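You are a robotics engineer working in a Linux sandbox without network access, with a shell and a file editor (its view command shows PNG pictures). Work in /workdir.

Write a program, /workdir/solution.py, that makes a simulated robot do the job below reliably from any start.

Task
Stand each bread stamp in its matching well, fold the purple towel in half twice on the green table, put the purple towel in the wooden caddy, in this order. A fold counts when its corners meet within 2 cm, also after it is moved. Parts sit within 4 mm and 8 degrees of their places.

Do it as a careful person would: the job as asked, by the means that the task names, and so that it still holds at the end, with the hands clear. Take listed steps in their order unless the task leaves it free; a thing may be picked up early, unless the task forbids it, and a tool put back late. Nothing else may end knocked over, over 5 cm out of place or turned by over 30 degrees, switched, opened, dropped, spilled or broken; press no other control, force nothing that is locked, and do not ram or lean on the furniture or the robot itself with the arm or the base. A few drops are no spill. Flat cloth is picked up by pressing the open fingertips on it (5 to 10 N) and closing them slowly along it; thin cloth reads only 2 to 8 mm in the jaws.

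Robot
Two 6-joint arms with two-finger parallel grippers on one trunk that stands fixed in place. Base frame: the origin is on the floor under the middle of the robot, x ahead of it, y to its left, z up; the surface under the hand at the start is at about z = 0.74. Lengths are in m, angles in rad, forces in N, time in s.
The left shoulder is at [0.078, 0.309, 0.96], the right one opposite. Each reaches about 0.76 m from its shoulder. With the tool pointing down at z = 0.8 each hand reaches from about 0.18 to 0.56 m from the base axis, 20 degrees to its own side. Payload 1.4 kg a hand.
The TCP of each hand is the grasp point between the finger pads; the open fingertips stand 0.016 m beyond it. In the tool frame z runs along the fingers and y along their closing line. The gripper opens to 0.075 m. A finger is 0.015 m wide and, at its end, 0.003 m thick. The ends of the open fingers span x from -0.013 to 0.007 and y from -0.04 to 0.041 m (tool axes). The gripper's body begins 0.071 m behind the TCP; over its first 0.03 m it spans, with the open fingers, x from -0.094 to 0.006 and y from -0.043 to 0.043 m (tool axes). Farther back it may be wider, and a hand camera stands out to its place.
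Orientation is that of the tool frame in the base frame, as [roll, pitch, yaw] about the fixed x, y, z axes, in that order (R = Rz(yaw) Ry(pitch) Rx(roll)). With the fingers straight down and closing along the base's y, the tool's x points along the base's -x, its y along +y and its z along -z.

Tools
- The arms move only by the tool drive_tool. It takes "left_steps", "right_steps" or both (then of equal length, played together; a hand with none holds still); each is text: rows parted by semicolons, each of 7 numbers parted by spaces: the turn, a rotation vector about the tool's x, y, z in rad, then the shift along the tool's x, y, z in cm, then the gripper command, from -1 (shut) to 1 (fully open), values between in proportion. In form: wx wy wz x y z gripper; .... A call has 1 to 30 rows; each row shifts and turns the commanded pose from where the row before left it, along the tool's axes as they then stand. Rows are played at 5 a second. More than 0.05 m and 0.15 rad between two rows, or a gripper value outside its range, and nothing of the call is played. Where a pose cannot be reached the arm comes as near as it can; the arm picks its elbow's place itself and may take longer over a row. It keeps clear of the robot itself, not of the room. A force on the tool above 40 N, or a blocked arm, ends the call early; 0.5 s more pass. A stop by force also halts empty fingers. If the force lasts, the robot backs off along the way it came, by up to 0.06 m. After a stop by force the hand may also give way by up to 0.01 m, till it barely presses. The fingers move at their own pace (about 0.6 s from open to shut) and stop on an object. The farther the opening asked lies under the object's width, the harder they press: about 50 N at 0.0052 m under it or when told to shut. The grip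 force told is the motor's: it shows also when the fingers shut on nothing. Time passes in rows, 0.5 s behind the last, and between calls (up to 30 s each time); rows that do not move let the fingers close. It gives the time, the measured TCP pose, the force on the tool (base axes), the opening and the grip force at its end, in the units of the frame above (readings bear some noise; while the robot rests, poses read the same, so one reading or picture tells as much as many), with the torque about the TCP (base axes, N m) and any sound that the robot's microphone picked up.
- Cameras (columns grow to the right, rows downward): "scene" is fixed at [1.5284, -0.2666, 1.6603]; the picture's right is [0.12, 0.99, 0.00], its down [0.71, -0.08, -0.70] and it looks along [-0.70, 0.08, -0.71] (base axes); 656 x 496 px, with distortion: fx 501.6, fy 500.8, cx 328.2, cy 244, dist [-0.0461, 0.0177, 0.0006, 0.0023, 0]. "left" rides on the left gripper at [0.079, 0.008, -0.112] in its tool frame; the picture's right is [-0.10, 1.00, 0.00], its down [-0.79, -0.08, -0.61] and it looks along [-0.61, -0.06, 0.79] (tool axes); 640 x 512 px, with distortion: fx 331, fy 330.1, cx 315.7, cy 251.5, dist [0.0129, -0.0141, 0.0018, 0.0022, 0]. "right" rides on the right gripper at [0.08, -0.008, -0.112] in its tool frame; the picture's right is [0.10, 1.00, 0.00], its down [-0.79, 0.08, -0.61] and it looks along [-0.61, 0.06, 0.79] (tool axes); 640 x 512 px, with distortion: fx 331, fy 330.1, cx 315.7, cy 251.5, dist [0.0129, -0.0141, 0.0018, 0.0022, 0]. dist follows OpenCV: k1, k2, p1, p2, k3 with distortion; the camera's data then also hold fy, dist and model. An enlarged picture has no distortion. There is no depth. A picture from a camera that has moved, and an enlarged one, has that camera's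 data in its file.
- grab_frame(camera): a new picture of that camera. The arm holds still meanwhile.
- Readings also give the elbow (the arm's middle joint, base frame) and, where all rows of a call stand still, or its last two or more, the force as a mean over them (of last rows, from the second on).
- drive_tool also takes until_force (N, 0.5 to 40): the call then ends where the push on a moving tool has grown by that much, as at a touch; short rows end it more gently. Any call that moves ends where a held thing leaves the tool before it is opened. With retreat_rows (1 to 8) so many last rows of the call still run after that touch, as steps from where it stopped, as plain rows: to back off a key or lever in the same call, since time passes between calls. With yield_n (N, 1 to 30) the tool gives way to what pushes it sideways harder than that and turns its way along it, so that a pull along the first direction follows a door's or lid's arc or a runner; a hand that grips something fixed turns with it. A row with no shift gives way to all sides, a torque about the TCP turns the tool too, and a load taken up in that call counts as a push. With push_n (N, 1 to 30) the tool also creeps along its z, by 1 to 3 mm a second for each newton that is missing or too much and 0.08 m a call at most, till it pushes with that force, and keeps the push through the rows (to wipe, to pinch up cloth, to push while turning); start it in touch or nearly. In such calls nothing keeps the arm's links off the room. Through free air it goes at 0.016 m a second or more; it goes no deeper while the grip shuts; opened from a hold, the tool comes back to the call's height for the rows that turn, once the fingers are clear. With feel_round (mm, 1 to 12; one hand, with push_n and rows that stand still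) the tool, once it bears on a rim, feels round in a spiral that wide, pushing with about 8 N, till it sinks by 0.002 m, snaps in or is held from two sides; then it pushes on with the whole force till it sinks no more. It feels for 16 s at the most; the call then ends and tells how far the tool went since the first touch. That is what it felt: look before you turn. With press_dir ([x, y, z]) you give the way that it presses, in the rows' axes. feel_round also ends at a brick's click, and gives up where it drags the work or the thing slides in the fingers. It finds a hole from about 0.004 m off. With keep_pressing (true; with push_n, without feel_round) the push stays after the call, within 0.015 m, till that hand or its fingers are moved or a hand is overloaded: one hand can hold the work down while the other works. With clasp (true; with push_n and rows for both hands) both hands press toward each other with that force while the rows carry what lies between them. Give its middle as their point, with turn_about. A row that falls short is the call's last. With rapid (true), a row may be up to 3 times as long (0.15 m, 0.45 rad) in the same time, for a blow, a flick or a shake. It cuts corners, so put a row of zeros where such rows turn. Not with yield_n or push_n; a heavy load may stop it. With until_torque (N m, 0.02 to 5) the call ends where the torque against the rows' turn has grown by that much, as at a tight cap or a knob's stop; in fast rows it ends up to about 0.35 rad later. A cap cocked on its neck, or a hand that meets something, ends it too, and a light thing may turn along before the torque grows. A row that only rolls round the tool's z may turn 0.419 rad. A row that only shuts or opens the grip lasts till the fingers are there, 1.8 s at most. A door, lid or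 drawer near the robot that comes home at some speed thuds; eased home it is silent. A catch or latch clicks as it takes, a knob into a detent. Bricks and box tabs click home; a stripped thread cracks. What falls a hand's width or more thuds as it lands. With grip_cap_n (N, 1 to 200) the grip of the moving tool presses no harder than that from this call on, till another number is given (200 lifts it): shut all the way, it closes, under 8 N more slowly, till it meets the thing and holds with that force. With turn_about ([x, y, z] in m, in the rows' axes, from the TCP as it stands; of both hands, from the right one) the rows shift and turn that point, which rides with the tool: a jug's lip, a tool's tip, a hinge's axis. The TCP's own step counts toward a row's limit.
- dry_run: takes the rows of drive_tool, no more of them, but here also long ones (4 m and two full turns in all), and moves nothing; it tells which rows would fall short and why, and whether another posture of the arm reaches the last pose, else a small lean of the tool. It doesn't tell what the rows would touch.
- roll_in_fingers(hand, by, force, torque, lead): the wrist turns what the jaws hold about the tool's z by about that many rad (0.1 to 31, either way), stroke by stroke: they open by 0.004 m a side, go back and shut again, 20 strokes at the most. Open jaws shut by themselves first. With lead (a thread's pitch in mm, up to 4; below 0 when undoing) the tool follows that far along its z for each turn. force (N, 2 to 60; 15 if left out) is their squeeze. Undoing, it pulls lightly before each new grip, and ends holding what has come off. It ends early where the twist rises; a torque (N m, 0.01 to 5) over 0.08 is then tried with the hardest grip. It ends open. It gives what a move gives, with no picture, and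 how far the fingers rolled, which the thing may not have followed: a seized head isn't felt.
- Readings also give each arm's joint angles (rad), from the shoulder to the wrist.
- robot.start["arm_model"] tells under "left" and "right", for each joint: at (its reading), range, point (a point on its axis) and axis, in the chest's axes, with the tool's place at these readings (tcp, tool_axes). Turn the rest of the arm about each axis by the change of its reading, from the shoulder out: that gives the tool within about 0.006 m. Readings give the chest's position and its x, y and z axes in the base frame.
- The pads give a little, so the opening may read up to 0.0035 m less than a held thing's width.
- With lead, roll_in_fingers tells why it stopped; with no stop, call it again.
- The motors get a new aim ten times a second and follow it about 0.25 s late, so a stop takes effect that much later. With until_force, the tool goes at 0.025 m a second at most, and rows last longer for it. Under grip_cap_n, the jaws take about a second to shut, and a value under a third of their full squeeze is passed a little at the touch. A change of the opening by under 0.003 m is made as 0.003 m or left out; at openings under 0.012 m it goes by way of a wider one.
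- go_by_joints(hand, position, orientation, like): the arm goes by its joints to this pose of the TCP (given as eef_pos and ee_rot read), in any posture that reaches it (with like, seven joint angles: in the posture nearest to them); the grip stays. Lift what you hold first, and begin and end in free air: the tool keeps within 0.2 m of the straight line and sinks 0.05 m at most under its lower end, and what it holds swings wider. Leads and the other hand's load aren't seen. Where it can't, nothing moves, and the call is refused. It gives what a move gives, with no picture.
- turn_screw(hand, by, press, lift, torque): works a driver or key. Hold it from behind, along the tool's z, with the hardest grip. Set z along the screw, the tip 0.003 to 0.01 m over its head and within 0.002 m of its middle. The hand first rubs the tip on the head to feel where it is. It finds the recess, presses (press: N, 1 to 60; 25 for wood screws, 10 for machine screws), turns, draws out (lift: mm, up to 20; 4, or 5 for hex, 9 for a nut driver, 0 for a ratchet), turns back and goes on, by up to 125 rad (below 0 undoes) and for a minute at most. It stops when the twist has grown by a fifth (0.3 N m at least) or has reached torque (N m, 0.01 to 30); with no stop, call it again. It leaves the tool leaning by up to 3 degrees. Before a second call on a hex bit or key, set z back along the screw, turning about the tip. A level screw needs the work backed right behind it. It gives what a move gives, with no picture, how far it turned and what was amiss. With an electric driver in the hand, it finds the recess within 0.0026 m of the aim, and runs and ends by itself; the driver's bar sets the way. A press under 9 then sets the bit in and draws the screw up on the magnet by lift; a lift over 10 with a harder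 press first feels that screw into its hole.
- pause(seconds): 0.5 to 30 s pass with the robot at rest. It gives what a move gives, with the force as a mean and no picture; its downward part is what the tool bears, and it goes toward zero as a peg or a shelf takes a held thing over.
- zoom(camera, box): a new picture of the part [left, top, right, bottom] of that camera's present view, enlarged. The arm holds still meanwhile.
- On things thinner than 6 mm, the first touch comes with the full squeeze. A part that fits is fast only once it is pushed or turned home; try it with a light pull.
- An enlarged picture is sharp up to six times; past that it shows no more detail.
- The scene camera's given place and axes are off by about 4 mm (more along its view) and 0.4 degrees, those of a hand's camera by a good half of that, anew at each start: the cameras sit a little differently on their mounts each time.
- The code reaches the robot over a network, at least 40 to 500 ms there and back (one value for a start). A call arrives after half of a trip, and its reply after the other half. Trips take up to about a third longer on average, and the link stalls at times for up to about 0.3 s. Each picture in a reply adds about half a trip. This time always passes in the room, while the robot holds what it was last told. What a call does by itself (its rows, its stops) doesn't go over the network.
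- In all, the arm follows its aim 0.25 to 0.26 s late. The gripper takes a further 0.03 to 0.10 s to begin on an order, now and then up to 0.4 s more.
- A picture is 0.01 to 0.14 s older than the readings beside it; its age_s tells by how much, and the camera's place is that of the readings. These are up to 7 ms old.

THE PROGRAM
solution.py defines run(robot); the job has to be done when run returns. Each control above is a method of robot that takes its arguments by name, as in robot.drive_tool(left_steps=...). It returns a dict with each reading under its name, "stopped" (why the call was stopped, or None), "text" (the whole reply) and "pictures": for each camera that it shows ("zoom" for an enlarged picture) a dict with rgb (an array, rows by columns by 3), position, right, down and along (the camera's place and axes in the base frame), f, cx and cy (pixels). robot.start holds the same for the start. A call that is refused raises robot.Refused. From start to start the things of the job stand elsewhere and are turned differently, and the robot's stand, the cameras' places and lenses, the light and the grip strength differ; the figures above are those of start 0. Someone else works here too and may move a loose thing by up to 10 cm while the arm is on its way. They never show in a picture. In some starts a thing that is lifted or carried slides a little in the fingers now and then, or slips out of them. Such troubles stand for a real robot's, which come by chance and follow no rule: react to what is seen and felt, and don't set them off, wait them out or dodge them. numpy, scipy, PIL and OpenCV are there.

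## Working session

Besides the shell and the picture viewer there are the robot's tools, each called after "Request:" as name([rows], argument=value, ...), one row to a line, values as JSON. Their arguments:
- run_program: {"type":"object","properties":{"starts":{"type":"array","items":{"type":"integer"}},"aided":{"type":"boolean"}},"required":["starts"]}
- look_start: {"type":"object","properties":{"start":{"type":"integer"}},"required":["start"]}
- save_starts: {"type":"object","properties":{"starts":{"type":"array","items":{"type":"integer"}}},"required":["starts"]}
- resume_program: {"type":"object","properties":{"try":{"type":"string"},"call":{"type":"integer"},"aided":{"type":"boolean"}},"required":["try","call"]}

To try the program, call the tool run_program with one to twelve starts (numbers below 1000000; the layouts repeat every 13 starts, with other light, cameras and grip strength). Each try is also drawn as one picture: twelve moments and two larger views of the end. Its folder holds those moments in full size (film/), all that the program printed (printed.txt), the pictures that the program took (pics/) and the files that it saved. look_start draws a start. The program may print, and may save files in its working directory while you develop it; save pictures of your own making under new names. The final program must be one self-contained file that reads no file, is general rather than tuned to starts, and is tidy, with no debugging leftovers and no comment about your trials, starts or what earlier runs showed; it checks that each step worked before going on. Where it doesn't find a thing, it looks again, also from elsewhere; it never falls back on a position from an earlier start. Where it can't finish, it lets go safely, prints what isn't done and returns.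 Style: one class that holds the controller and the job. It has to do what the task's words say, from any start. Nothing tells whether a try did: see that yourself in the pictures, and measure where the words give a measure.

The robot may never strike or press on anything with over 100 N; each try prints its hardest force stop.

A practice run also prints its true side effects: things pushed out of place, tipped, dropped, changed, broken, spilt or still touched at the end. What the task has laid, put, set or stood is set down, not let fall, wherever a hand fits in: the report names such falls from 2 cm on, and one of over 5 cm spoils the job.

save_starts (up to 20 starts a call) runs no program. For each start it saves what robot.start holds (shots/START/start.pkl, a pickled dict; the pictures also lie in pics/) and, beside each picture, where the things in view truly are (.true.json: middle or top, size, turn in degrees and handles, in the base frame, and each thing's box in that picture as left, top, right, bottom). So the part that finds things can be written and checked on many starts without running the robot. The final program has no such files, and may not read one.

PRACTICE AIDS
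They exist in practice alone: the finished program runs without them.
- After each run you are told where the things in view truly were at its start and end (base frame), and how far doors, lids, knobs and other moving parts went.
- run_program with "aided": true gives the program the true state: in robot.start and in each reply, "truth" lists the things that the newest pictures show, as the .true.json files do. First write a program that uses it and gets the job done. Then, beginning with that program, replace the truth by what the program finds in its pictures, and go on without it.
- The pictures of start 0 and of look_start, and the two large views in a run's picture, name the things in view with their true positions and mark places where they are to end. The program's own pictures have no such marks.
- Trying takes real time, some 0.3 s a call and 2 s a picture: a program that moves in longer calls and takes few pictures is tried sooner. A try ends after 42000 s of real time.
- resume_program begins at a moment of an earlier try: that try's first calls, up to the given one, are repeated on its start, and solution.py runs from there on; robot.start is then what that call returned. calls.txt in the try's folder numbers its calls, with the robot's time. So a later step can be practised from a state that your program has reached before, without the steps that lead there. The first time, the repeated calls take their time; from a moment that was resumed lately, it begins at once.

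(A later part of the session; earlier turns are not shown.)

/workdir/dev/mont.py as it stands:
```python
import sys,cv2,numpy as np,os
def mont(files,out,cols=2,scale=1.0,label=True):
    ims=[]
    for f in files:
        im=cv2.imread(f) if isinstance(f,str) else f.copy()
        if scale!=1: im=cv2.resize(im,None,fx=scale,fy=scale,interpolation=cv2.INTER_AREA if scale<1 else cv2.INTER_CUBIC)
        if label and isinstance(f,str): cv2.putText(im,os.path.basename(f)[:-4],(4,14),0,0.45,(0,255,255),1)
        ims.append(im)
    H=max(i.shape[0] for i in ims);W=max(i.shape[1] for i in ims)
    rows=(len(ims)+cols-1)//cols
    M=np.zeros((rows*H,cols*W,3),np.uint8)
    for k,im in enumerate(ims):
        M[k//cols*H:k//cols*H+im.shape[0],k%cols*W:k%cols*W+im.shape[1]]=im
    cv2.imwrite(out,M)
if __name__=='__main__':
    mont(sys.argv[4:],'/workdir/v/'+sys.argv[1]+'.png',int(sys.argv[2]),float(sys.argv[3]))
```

View /workdir/v/a.png

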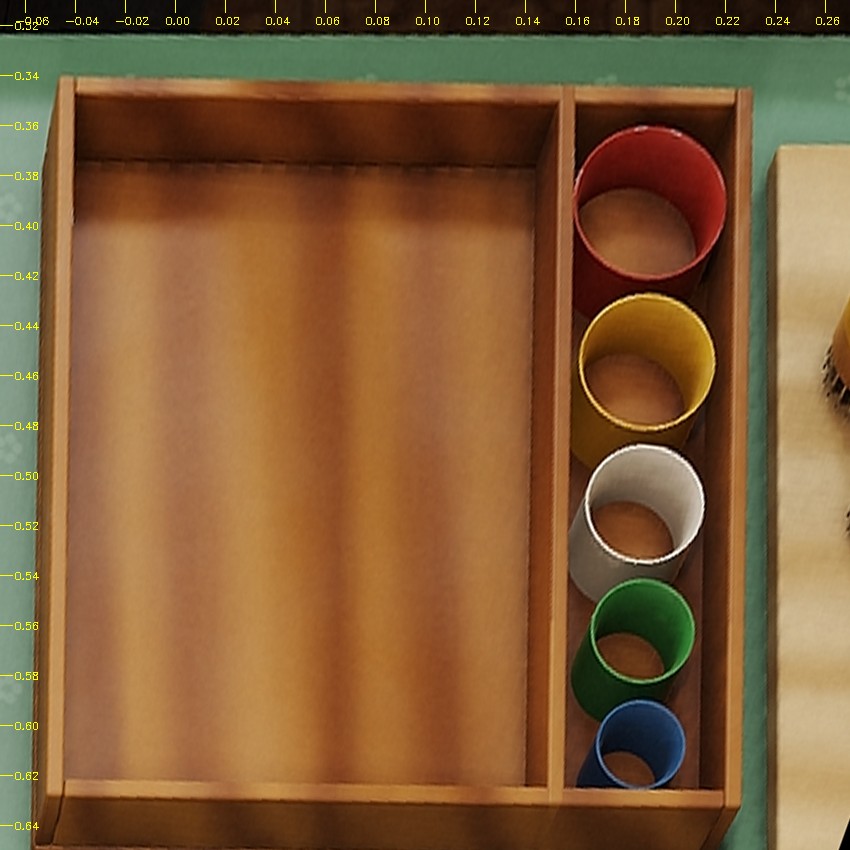

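```bash
cd /workdir; cat > dev/base.py <<'EOF'
import numpy as np, cv2, pickle, time
from scipy.spatial.transform import Rotation as Rot
np.set_printoptions(precision=4, suppress=True, linewidth=160)
L, R_ = 'left', 'right'
SIDE = {'left': 1, 'right': -1}
LIM = np.array([[-2.583, 3.019], [-1.536, 2.059], [0.035, 3.054], [-1.536, 1.536], [0.035, 3.107], [-2.059, 2.059]])

def rz(a): return Rot.from_euler('z', a).as_matrix()
def ry(a): return Rot.from_euler('y', a).as_matrix()
def rx(a): return Rot.from_euler('x', a).as_matrix()
def tool_rot(az, tilt, roll=0.0):
    return rz(az) @ ry(-tilt) @ np.diag([-1., 1, -1]) @ rz(roll)

def fk(h, q):
    s = SIDE[h]
    A = rz(-s * q[0]); p = np.array([0.06, 0.3 * s, 0.96]) + A @ [0.02, 0, 0]
    A = A @ ry(q[1]); p = p + A @ [0, 0, 0.264]
    A = A @ ry(q[2] - np.pi / 2); p = p + A @ [0.245, 0, 0.06]
    A = A @ ry(q[3]); p = p + A @ [0.074, 0, 0]
    A = A @ rz(s * (q[4] - np.pi / 2)) @ rx(-s * q[5]) @ ry(np.pi / 2)
    return p + A @ [0.044, 0, 0.1663], A

def ik(h, p, R):
    s = SIDE[h]
    w = np.asarray(p) - R @ [0.044, 0, 0.1663] - [0.06, 0.3 * s, 0.96]
    az = np.arctan2(w[1], w[0]); B = rz(-az) @ R
    z = B[:, 2]; b = np.arcsin(np.clip(z[1], -1, 1)); pitch = np.arctan2(-z[2], z[0])
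    if pitch < -np.pi / 2: pitch += 2 * np.pi
    C = (ry(pitch) @ rz(b)).T @ B @ ry(-np.pi / 2); roll = np.arctan2(C[2, 1], C[1, 1])
    r = np.hypot(w[0], w[1]) - 0.02 - 0.074 * np.cos(pitch); hh = w[2] + 0.074 * np.sin(pitch)
    d = np.hypot(r, hh); a, c = 0.264, np.hypot(0.245, 0.06)
    spare = a + c - d
    bend = np.arccos(np.clip((d * d - a * a - c * c) / (2 * a * c), -1, 1))
    q2 = np.arctan2(r, hh) - np.arctan2(c * np.sin(bend), a + c * np.cos(bend))
    q3 = bend + np.arctan2(0.06, 0.245)
    return np.array([-s * az, q2, q3, pitch - q2 - q3 + np.pi / 2, np.pi / 2 + s * b, -s * roll]), spare

def project(pic, P):
    P = np.atleast_2d(P) - pic['position']
    x = P @ pic['right']; y = P @ pic['down']; z = P @ pic['along']
    return np.stack([pic['cx'] + pic['f'] * x / z, pic['cy'] + pic['f'] * y / z], -1)

class Bot:
    def __init__(s, robot):
        s.r = robot; s.last = robot.start; s.log = []
        s.grip = {h: float(np.clip(s.last[h + '_width'] / 0.0375 - 1, -1, 1)) for h in (L, R_)}
        s.cmd = {h: s.pose(h) for h in (L, R_)}
    def pose(s, h):
        return np.array(s.last[h + '_eef_pos']), Rot.from_euler('xyz', s.last[h + '_ee_rot']).as_matrix()
    def q(s, h): return np.array(s.last[h + '_joint angles'])[[0, 1, 3, 4, 5, 6]]
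    def path(s, paths, step=0.04, turn=0.12, quiet=False, **kw):
        """paths: hand -> list of (p, R, grip) of equal length"""
        dense = {h: [] for h in paths}
        cur = {h: (*s.cmd[h], s.grip[h]) for h in paths}
        for k in range(len(next(iter(paths.values())))):
            n = 1; goal = {}
            for h in paths:
                p, R, g, *more = paths[h][k]
                goal[h] = (cur[h][0] if p is None else np.array(p, float), cur[h][1] if R is None else R, cur[h][2] if g is None else g)
                rv = Rot.from_matrix(cur[h][1].T @ goal[h][1]).as_rotvec()
                n = int(max(n, *more, np.ceil(np.linalg.norm(goal[h][0] - cur[h][0]) / step), np.ceil(np.linalg.norm(rv) / turn)))
            for h in paths:
                rv = Rot.from_matrix(cur[h][1].T @ goal[h][1]).as_rotvec()
                for i in range(1, n + 1):
                    dense[h].append((cur[h][0] + (goal[h][0] - cur[h][0]) * i / n, cur[h][1] @ Rot.from_rotvec(rv * i / n).as_matrix(), cur[h][2] + (goal[h][2] - cur[h][2]) * i / n))
                cur[h] = goal[h]
        N = len(next(iter(dense.values())))
        for a in range(0, N, 30):
            args = {}
            for h in paths:
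                rows = []; p0, R0 = s.cmd[h]
                for p, R, g in dense[h][a:a + 30]:
                    rows.append('%.5f %.5f %.5f %.4f %.4f %.4f %.3f' % (*Rot.from_matrix(R0.T @ R).as_rotvec(), *(R0.T @ (p - p0) * 100), g))
                    p0, R0 = p, R
                s.cmd[h] = (p0, R0); s.grip[h] = g
                args[h + '_steps'] = ';'.join(rows)
            s.last = s.r.drive_tool(**args, **kw)
            if s.last['stopped']: break
        for h in paths:
            if not quiet: s.show(h)
        return s.last
    def show(s, h):
        p, R = s.cmd[h]; pm, Rm = s.pose(h)
        print(h[0], 't', s.last['clock'], pm, 'err', ((pm - p) * 1000).round(1), np.degrees(Rot.from_matrix(Rm @ R.T).as_rotvec()).round(1), 'dq', ((s.q(h) - ik(h, p, R)[0]) * 1000).round(), 'F', s.last[h + '_force'], 'w', s.last[h + '_width'], s.last[h + '_grip_force'], s.last['stopped'] or '')
    def move(s, h, p=None, R=None, grip=None, n=1, **kw):
        return s.path({h: [(p, R, grip, n)]}, **kw)
    def rel(s, h, d, grip=None, n=1, **kw):
        return s.move(h, s.cmd[h][0] + d, None, grip, n, **kw)
    def rebase(s, h): s.cmd[h] = s.pose(h)
    def zoom(s, P, w):
        sc = s.r.start['pictures'].get('scene') or s.scene
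        u, v = project(sc, P)[0]; w = w * sc['f'] / np.linalg.norm(sc['position'] - P)
        box = [int(max(0, u - w / 2)), int(max(0, v - w * .38)), int(min(656, u + w / 2)), int(min(496, v + w * .38))]
        return s.r.zoom(camera='scene', box=box)
def things(r): return {t['name'] + ('_top' if 'top' in t else ''): t for t in r['truth']}
def extra(r): return [l for l in r['text'].split('\n') if not l.startswith(('left_', 'right_', 'chest', 'clock', 'left joints', 'right joints'))]
EOF
cd dev; python - <<'EOF'
from base import *
d=pickle.load(open('../shots/0/start.pkl','rb'))
for h in (L,R_):
    m=d['arm_model'][h];q=np.array(m['at'])[[0,1,3,4,5,6]]
    p,R=fk(h,q);print(p,m['tcp'],R.T-m['tool_axes'],ik(h,p,R),q)
    q=np.array([.3,.5,1.2,.4,1.0,.7]);print(ik(h,*fk(h,q)))
EOF
cd ..; cat dev/base.py > solution.py; cat >> solution.py <<'EOF'

def run(robot):
    b = Bot(robot); h = R_
    C = np.array(things(robot.start)['purple towel']['corners'])
    b.move(h, [0.42, -0.25, 0.86], tool_rot(0, 0.1), 0.2)
    for ax in range(3):
        print('axis', ax)
        for sg in (1, 1, 1, 1, -1, -1, -1, -1, -1, -1, -1, -1):
            b.rel(h, np.eye(3)[ax] * sg * 0.003)
    b.move(h, [0.42, -0.25, 0.79], tool_rot(0, 0.0), 0.2)
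    r = b.rel(h, [0, 0, -0.05], n=10, until_force=4); print(extra(r))
    b.rebase(h)
    r = b.rel(h, [0, 0, 0], n=3); print(extra(r))
    r = b.rel(h, [0, 0, 0], n=8, push_n=7); print(extra(r))
    b.zoom(b.pose(h)[0], 0.25)
    r = b.move(h, grip=-1, n=10, push_n=7); print(extra(r))
    b.zoom(b.pose(h)[0], 0.25)
    robot.grab_frame(camera=h)
    b.rel(h, [0, 0, 0.05], n=5)
    b.zoom(b.pose(h)[0], 0.4)
    robot.grab_frame(camera=h)
    b.rel(h, [0, 0, 0.15], n=8)
    r = b.zoom(b.pose(h)[0] - [0, 0, 0.1], 0.6); print(things(r)['purple towel'])
EOF
```

```text
[0.275  0.4416 0.9586] [0.275, 0.4417, -0.0014] [[ 0.      0.     -0.0001]
 [ 0.0001 -0.      0.    ]
 [ 0.0001 -0.0001  0.    ]] (array([-0.492 ,  0.0993,  1.8089,  1.2421,  1.5853, -0.4944]), np.float64(0.1507243562601553)) [-0.492   0.0993  1.8089  1.2422  1.5853 -0.4945]
(array([0.3, 0.5, 1.2, 0.4, 1. , 0.7]), np.float64(0.05828516672901024))
[ 0.2886 -0.1685  1.0012] [0.2886, -0.1685, 0.0412] [[ 0.     -0.0001  0.0001]
 [ 0.     -0.      0.    ]
 [-0.0001  0.      0.    ]] (array([0.4452, 0.1126, 1.6221, 1.4008, 1.5633, 0.447 ]), np.float64(0.11834013241782387)) [0.4452 0.1126 1.6221 1.4008 1.5633 0.447 ]
(array([0.3, 0.5, 1.2, 0.4, 1. , 0.7]), np.float64(0.05828516672901024))
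```

Request:
run_program(starts=[1], aided=true)

```text
start 1: the program ran to its end; ended at 71 s after 50 calls; force stops 0; side effects: bc towel is still touched; picture: runs/004_start1/film.png
truly, at the start (base frame, m): wooden caddy middle [0.47, 0.19, 0.755], turned 90.0 degrees; smallest bread stamp middle [0.485, 0.365, 0.796], turned 10.0 degrees; small bread stamp middle [0.645, 0.518, 0.755], turned 162.0 degrees; medium bread stamp middle [0.356, 0.4, 0.796], turned 90.0 degrees; large bread stamp middle [0.46, 0.422, 0.796], turned 12.0 degrees; largest bread stamp middle [0.56, 0.421, 0.796], turned -45.0 degrees; purple towel middle [0.446, -0.283, 0.741], its own corners [[0.595, -0.039, 0.741], [0.278, -0.057, 0.742], [0.301, -0.518, 0.741], [0.618, -0.5, 0.741]], 100% lying open; green table top [0.67, 0.07, 0.74], turned 90.0 degrees; wooden caddy top [0.47, 0.154, 0.748], turned 90.0 degrees; stamp board middle [0.49, 0.4, 0.745], turned 90.0 degrees
truly, at the end (base frame, m): wooden caddy middle [0.47, 0.19, 0.755], turned 90.0 degrees; smallest bread stamp middle [0.485, 0.365, 0.796], turned 10.0 degrees; small bread stamp middle [0.645, 0.518, 0.755], turned 162.0 degrees; medium bread stamp middle [0.356, 0.4, 0.796], turned 90.0 degrees; large bread stamp middle [0.46, 0.422, 0.796], turned 12.0 degrees; largest bread stamp middle [0.56, 0.421, 0.796], turned -45.0 degrees; purple towel middle [0.434, -0.273, 0.802], its own corners [[0.533, -0.189, 0.741], [0.312, -0.224, 0.741], [0.299, -0.329, 0.741], [0.576, -0.377, 0.741]], 36% lying open; green table top [0.67, 0.07, 0.74], turned 90.0 degrees; wooden caddy top [0.47, 0.154, 0.748], turned 90.0 degrees; stamp board middle [0.49, 0.4, 0.745], turned 90.0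 degrees
-0.3  0.1 -0.1] dq [ 0.  2. -2.  3.  4.  1.] F [-3.1, -0.3, -0.5] w 0.045 0.1 
r t 39.7 [ 0.4078 -0.2626  0.8644] err [-0.2 -0.6  1.4] [-0.3 -0.1 -0. ] dq [ 0. -2. -1.  5.  4.  1.] F [0.3, -0.6, 0.1] w 0.045 0.0 
r t 40.8 [ 0.4081 -0.262   0.8627] err [0.1 0.  2.7] [-0.2 -0.3 -0.1] dq [ 2. -6. -2.  5.  4.  3.] F [-0.1, 0.7, 1.8] w 0.045 0.0 
r t 42.1 [ 0.4079 -0.2622  0.8596] err [-0.1 -0.2  2.6] [-0.2 -0.3 -0.1] dq [ 2. -9.  2.  2.  4.  1.] F [0.1, 0.1, 0.8] w 0.045 0.0 
r t 43.3 [ 0.4083 -0.2624  0.857 ] err [ 0.3 -0.4  3. ] [-0.2 -0.3 -0.1] dq [ 0. -6. -3.  5.  4.  1.] F [0.8, 0.7, 0.2] w 0.045 0.1 
r t 44.4 [ 0.4086 -0.2616  0.8537] err [0.6 0.4 2.7] [-0.2 -0.3  0.1] dq [ 4. -6. -4.  6.  4.  1.] F [4.2, 0.8, 0.0] w 0.045 0.1 
r t 45.7 [ 0.4089 -0.2624  0.8501] err [ 0.9 -0.4  2.1] [-0.2 -0.3 -0.1] dq [ 0. -5. -3.  3.  4.  1.] F [0.1, -0.8, 0.0] w 0.045 0.1 
r t 47.0 [ 0.42   -0.251   0.7929] err [ 0.  -1.   2.9] [-0.3 -0.2 -0. ] dq [ -1. -10.   2.   5.   5.  -1.] F [-5.4, -2.2, 0.8] w 0.045 0.1 
r t 49.9 [ 0.4213 -0.2514  0.7576] err [ 1.3 -1.4 17.6] [-0.2 -0.2 -0.1] dq [ -3. -40. -10.  47.   3.  -1.] F [0.0, 0.8, 1.2] w 0.045 0.0 stopped in row 9 (right hand): the force on the tool changed by as much as was asked; the commanded pose now lies on the row's line, as far along as the tool got
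["stopped in row 9 (right hand): the force on the tool changed by as much as was asked; the commanded pose now lies on the row's line, as far along as the tool got"]
r t 51.4 [ 0.4206 -0.2508  0.7569] err [-0.7  0.6 -0.7] [ 0.  -0.   0.1] dq [ 1.  0.  4. -4. -1. -0.] F [-0.4, 0.7, 0.8] w 0.045 0.1 
[]
r t 54.1 [ 0.4211 -0.2512  0.7556] err [-0.2  0.2 -2. ] [-0.  -0.1 -0. ] dq [ 1.  1.  4. -9. -1. -0.] F [-1.3, -0.4, 7.2] w 0.045 0.1 
[]
r t 62.8 [ 0.4221 -0.2524  0.755 ] err [ 0.8 -1.  -2.6] [-0.3  0.1  0.1] dq [-1.  8. -4. -4.  5. -2.] F [-2.0, 0.8, 9.9] w 0.0023 8.9 
[]
r t 66.2 [ 0.4194 -0.2529  0.7827] err [ -1.9  -1.5 -24.9] [-0.3  0.3  0.1] dq [ -1.  49.  31. -72.   5.  -2.] F [1.7, 0.3, -2.4] w 0.0023 8.6 
r t 70.2 [ 0.42   -0.2533  0.9329] err [ -1.3  -1.9 -24.7] [-0.3  0.6  0. ] dq [ -2.   6.  93. -88.   5.  -3.] F [-1.1, -0.9, -2.1] w 0.0023 8.9 
{'name': 'purple towel', 'centre': [0.434, -0.273, 0.802], 'corners': [[0.312, -0.224, 0.741], [0.389, -0.417, 0.742], [0.576, -0.377, 0.741], [0.533, -0.189, 0.741]], 'top_z': 0.931, 'own_corners': [[0.533, -0.189, 0.741], [0.312, -0.224, 0.741], [0.299, -0.329, 0.741], [0.576, -0.377, 0.741]], 'lies_open': 0.36}
```

```bash
cd /workdir; head -32 runs/004_start1/printed.txt | cut -c1-170; ls runs/004_start1/pics; python dev/mont.py a 3 0.7 $(ls runs/004_start1/pics/*.png | grep -v 000_)
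```

```text
r t 2.3 [ 0.4196 -0.2458  0.8618] err [-0.4  4.2  1.8] [-0.2 -0.   0.2] dq [13.  0. -7.  6.  4.  8.] F [0.1, -1.7, 1.3] w 0.045 0.0 
axis 0
r t 3.4 [ 0.4229 -0.2478  0.8619] err [-0.1  2.2  1.9] [-0.1 -0.2 -0.1] dq [ 6. -5.  0.  3.  2.  7.] F [-1.3, -0.6, 0.6] w 0.045 0.1 
r t 4.7 [ 0.4268 -0.2475  0.8615] err [0.8 2.5 1.5] [-0.  -0.3 -0.1] dq [ 7. -4. -2. -1.  2.  8.] F [-0.2, -0.3, -0.3] w 0.045 0.0 
r t 5.8 [ 0.4299 -0.248   0.8613] err [0.9 2.  1.3] [ 0.  -0.5 -0.1] dq [ 5. -4.  1. -4.  2.  6.] F [-2.4, 0.0, 0.4] w 0.045 0.0 
r t 7.0 [ 0.4321 -0.2486  0.8614] err [0.1 1.4 1.4] [-0.  -0.3 -0.1] dq [ 4. -6.  4. -3.  2.  5.] F [-5.7, -0.2, -1.8] w 0.045 0.0 
r t 8.2 [ 0.4296 -0.2483  0.8599] err [ 0.6  1.7 -0.1] [-0.1 -0.1 -0.2] dq [ 3.  3. -4.  2.  4.  6.] F [1.5, 0.1, -0.8] w 0.045 0.1 
r t 9.4 [ 0.4246 -0.2492  0.8569] err [-1.4  0.8 -3.1] [-0.2  0.6  0. ] dq [ 3. 10. -4.  6.  2.  3.] F [1.6, -0.1, -0.6] w 0.045 0.1 
r t 10.6 [ 0.4224 -0.2485  0.8583] err [-0.6  1.5 -1.7] [-0.2  0.5  0.1] dq [ 6.  9. -7.  7.  4.  4.] F [1.5, -0.1, 2.0] w 0.045 0.1 
r t 11.8 [ 0.4194 -0.2495  0.8575] err [-0.6  0.5 -2.5] [-0.2  0.5 -0.1] dq [ 3. 10. -5.  3.  3.  3.] F [4.2, 0.5, 0.2] w 0.045 0.1 
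r t 13.1 [ 0.4161 -0.25    0.8591] err [-0.9  0.  -0.9] [-0.2  0.5 -0.1] dq [ 2.  6. -4.  7.  3.  2.] F [2.1, 0.7, -0.3] w 0.045 0.0 
r t 14.2 [ 0.4125 -0.25    0.858 ] err [-1.5  0.  -2. ] [-0.2  0.5 -0.1] dq [ 1.  6. -2.  6.  3.  1.] F [0.6, -0.3, -0.6] w 0.045 0.0 
r t 15.5 [ 0.4102 -0.2502  0.8581] err [-0.8 -0.2 -1.9] [-0.2  0.5  0.1] dq [ 2.  9. -6.  6.  3.  0.] F [1.1, 1.3, 0.4] w 0.045 0.1 
r t 16.6 [ 0.4071 -0.2501  0.8587] err [-0.9 -0.1 -1.3] [-0.2  0.5  0.1] dq [ 1.  8. -5.  7.  3. -1.] F [1.9, 0.1, 0.4] w 0.045 0.0 
axis 1
r t 17.8 [ 0.4069 -0.2484  0.8588] err [-1.1 -1.4 -1.2] [-0.2  0.5 -0.1] dq [-2.  6. -3.  6.  2. -2.] F [1.6, -0.3, 0.1] w 0.045 0.1 
r t 19.0 [ 0.4073 -0.2454  0.8584] err [-0.7 -1.4 -1.6] [-0.1  0.4 -0. ] dq [-3.  5. -1.  2.  1. -2.] F [0.5, 0.8, 0.3] w 0.045 0.0 
r t 20.2 [ 0.4066 -0.242   0.8586] err [-1.4 -1.  -1.4] [-0.1  0.4 -0. ] dq [-2.  3.  2.  2.  1. -3.] F [1.5, 0.6, -0.2] w 0.045 0.1 
r t 21.4 [ 0.4063 -0.2385  0.8586] err [-1.7 -0.5 -1.4] [-0.   0.4  0. ] dq [ 0.  1.  4.  3. -0. -1.] F [-0.3, -1.4, -0.7] w 0.045 0.1 
r t 22.7 [ 0.4065 -0.2398  0.8587] err [-1.5  1.2 -1.3] [-0.   0.4  0. ] dq [3. 3. 2. 4. 1. 4.] F [1.3, 0.9, -0.8] w 0.045 0.1 
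r t 23.9 [ 0.4069 -0.243   0.8587] err [-1.1  1.  -1.3] [-0.   0.4  0. ] dq [ 2.  5. -1.  2. -1.  3.] F [0.4, 1.0, -0.1] w 0.045 0.0 
r t 25.1 [ 0.4073 -0.2466  0.8586] err [-0.7  0.4 -1.4] [-0.1  0.3 -0.1] dq [ 1.  6. -3.  3.  0.  3.] F [1.4, -0.1, 0.4] w 0.045 0.0 
r t 26.3 [ 0.4076 -0.2493  0.8592] err [-0.4  0.7 -0.8] [-0.1  0.3 -0.1] dq [ 2.  6. -3.  4.  1.  4.] F [2.5, 1.0, 0.4] w 0.045 0.0 
r t 27.4 [ 0.4077 -0.2518  0.8588] err [-0.3  1.2 -1.2] [-0.2  0.3 -0.1] dq [ 2.  7. -3.  3.  2.  5.] F [1.9, -0.2, -0.1] w 0.045 0.1 
r t 28.6 [ 0.4076 -0.256   0.8584] err [-0.4  0.  -1.6] [-0.2  0.3  0. ] dq [ 2.  7. -4.  2.  3.  3.] F [0.2, 0.7, -1.2] w 0.045 0.1 
r t 29.9 [ 0.4079 -0.258   0.8586] err [-0.1  1.  -1.4] [-0.2  0.3  0. ] dq [ 4.  9. -4.  2.  3.  5.] F [4.8, 1.8, -0.7] w 0.045 0.0 
r t 31.1 [ 0.4073 -0.2613  0.8588] err [-0.7  0.7 -1.2] [-0.3  0.4 -0.1] dq [ 4.  6. -2.  5.  4.  6.] F [0.6, 1.1, -1.3] w 0.045 0.0 
axis 2
r t 32.3 [ 0.4071 -0.2611  0.8603] err [-0.9  0.9 -2.7] [-0.3  0.3 -0.1] dq [ 4.  7.  3. -4.  4.  5.] F [-3.0, -0.2, -0.8] w 0.045 0.1 
r t 33.6 [ 0.4074 -0.2616  0.8626] err [-0.6  0.4 -3.4] [-0.3  0.3 -0.1] dq [ 4.  7.  4. -5.  4.  5.] F [0.0, 0.7, -0.7] w 0.045 0.1 
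r t 34.8 [ 0.4071 -0.262   0.8654] err [-0.9  0.  -3.6] [-0.3  0.3 -0.1] dq [ 2.  6.  5. -6.  4.  3.] F [3.0, 0.3, -1.0] w 0.045 0.2 
r t 36.0 [ 0.4074 -0.2627  0.8683] err [-0.6 -0.7 -3.7] [-0.3  0.2 -0.1] dq [ 0.  8.  4. -6.  4.  1.] F [-0.1, 0.9, -0.2] w 0.045 0.1 
000_left.json
000_left.png
000_right.json
000_right.png
000_scene.json
000_scene.png
050_zoom.json
050_zoom.png
053_zoom.json
053_zoom.png
054_right.json
054_right.png
056_zoom.json
056_zoom.png
057_right.json
057_right.png
060_zoom.json
060_zoom.png
```

View /workdir/v/a.png

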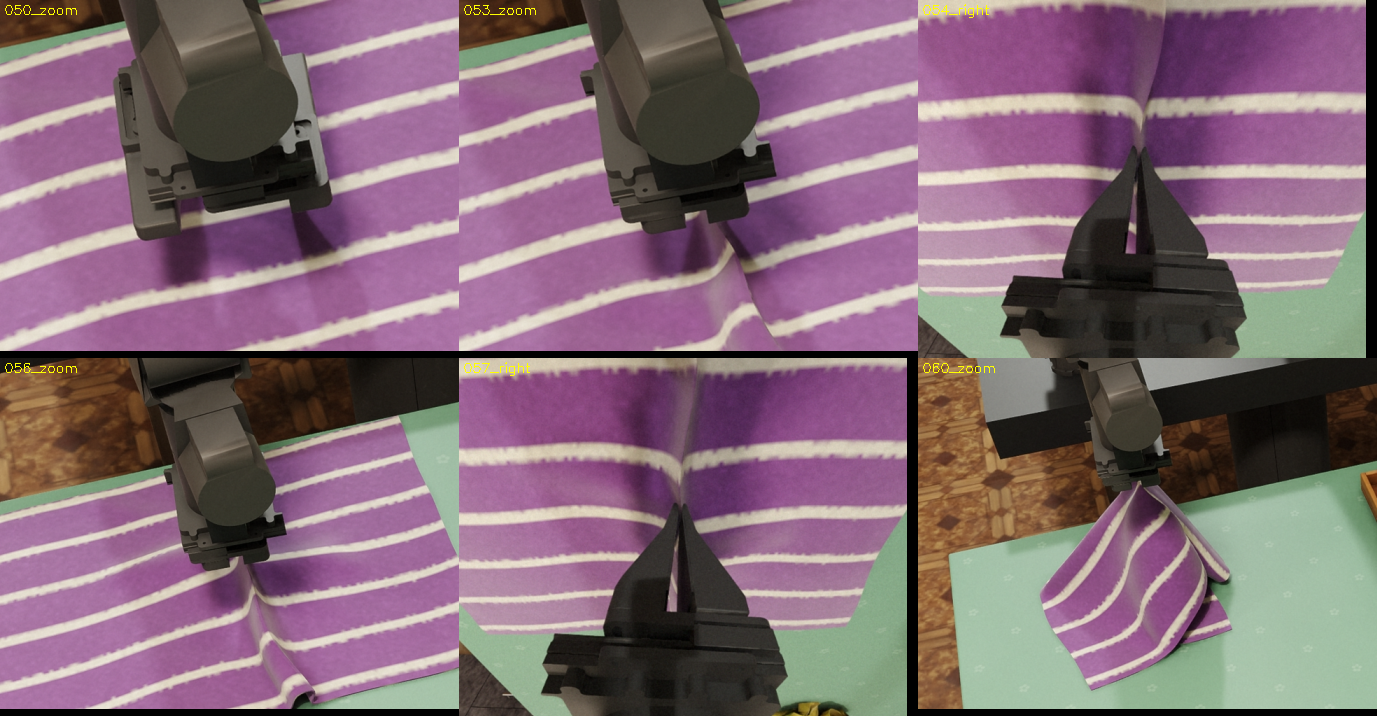

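```bash
cd /workdir; ls -l --time-style=full-iso runs/004_start1/ runs/004_start1/pics | awk '{print $7,$9}' | grep -v json; tail -18 runs/004_start1/calls.txt
```

```text
 
 
00:00:00.000000000 calls.txt
06:31:44.153986829 film
00:00:00.000000000 film.png
06:31:10.608524731 pics
06:31:10.621985415 printed.txt
06:26:11.336176065 solution.py
 
 
 
00:00:00.000000000 000_left.png
00:00:00.000000000 000_right.png
00:00:00.000000000 000_scene.png
00:00:00.000000000 050_zoom.png
00:00:00.000000000 053_zoom.png
00:00:00.000000000 054_right.png
00:00:00.000000000 056_zoom.png
00:00:00.000000000 057_right.png
00:00:00.000000000 060_zoom.png
33 40.8 s drive_tool
34 42.1 s drive_tool
35 43.3 s drive_tool
36 44.4 s drive_tool
37 45.7 s drive_tool
38 47.0 s drive_tool
39 49.9 s drive_tool
40 51.4 s drive_tool
41 54.1 s drive_tool
42 54.6 s zoom
43 62.8 s drive_tool
44 63.3 s zoom
45 64.0 s grab_frame
46 66.2 s drive_tool
47 66.7 s zoom
48 67.4 s grab_frame
49 70.2 s drive_tool
50 70.8 s zoom
```

```bash
cd /workdir; cat >> dev/base.py <<'EOF'
def start_no():
    import os
    return int(os.getcwd().split('start')[-1].split('_')[0])
def unit(v): v = np.array(v, float); return v / np.linalg.norm(v)
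def gr(w): return w / 0.0375 - 1
def towel(r, tag=''):
    t = things(r).get('purple towel')
    if t is None: print('no towel'); return None
    C = np.array(t['own_corners']); D = np.linalg.norm(C[:, None] - C[None], axis=2)
    print('TOWEL', tag, C.round(3).tolist(), 'd01,02,03,12,13,23', (D[np.triu_indices(4, 1)] * 1000).round(), 'top', t['top_z'], 'open', t['lies_open'])
    return C
EOF
cat dev/base.py > solution.py; cat >> solution.py <<'EOF'

def run(robot):
    b = Bot(robot); v = start_no() // 13
    C = towel(robot.start)
    FL, NL, NR, FR = C
    ex = unit(FL - NL); ey = unit(NL - NR); Z = np.array([0, 0, 1.])
    az, inx, iny, w = [((0, 0), 0.014, 0.024, 0.036), ((-np.pi / 2, -np.pi / 2), 0.024, 0.014, 0.036), ((-np.pi / 4, np.pi / 4), 0.024, 0.024, 0.036), ((-np.pi / 2, -np.pi / 2), 0.017, 0.014, 0.022)][v]
    P = {L: NL + ex * inx - ey * iny, R_: NR + ex * inx + ey * iny}
    Rs = {L: tool_rot(az[0], 0), R_: tool_rot(az[1], 0)}
    for h in P: P[h][2] = 0.765
    b.path({h: [(P[h] + Z * 0.15, Rs[h], gr(w)), (P[h] + Z * 0.02, None, None), (P[h], None, None, 2)] for h in P})
    b.path({h: [(None, None, None, 7), (None, None, -1, 3)] for h in P}, push_n=7)
    b.zoom(np.array([0.33, -0.28, 0.78]), 0.7)
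    for h in P: b.rebase(h)
    b.path({h: [(b.cmd[h][0] + Z * 0.06, None, None, 4)] for h in P})
    for h in P: b.rebase(h); robot.grab_frame(camera=h)
    span = 0.46 - 2 * iny - (w if v == 0 else 0.7 * w if v == 2 else 0) - 0.004
    yc = -0.265; x0 = 0.33; Wd = 0.317 - inx - (w / 2 if v in (1, 3) else 0)
    def at(x, z, tilt=0.0):
        return {h: (np.array([x, yc + SIDE[h] * span / 2, z + 0.755]), Rot.from_rotvec(tilt * np.array([0, -1, 0.]) if h == R_ else tilt * np.array([-0.64, -0.77, 0.])).as_matrix() @ Rs[h], None) for h in P}
    def go(pts, **kw):
        pts = [at(*p) for p in pts]
        b.path({h: [p[h] for p in pts] for h in P}, **kw)
    go([(x0 + 0.02, 0.15, 0.1), (x0, Wd + 0.02, 0.45)], step=0.025)
    towel(b.zoom(np.array([0.35, -0.28, 0.88]), 0.8), 'hang')
    go([(x0 + 0.01, Wd, 0.45), (x0 + 0.165, Wd - 0.158, 0.45)], step=0.015)
    C = towel(b.zoom(np.array([0.4, -0.28, 0.8]), 0.8), 'laid')
    xe = (C[0][0] + C[3][0]) / 2
    r = Wd - 0.158
    go([(xe + 0.158 - r * np.sin(a), r * np.cos(a) * 0.9 + 0.004, 0.45 * np.cos(a)) for a in np.linspace(0.2, np.pi / 2, 8)], step=0.02)
    towel(b.zoom(np.array([0.4, -0.28, 0.76]), 0.65), 'down')
    b.path({h: [(None, None, gr(w), 1), (b.cmd[h][0] + Z * 0.04, None, None, 3), (b.cmd[h][0] + Z * 0.2 + [-0.05, 0, 0], Rot.from_rotvec([0, -0.2, 0]).as_matrix() @ Rs[h], None)] for h in P})
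    towel(b.zoom(np.array([0.4, -0.28, 0.76]), 0.65), 'released')
EOF
```

```text
(no output)
```

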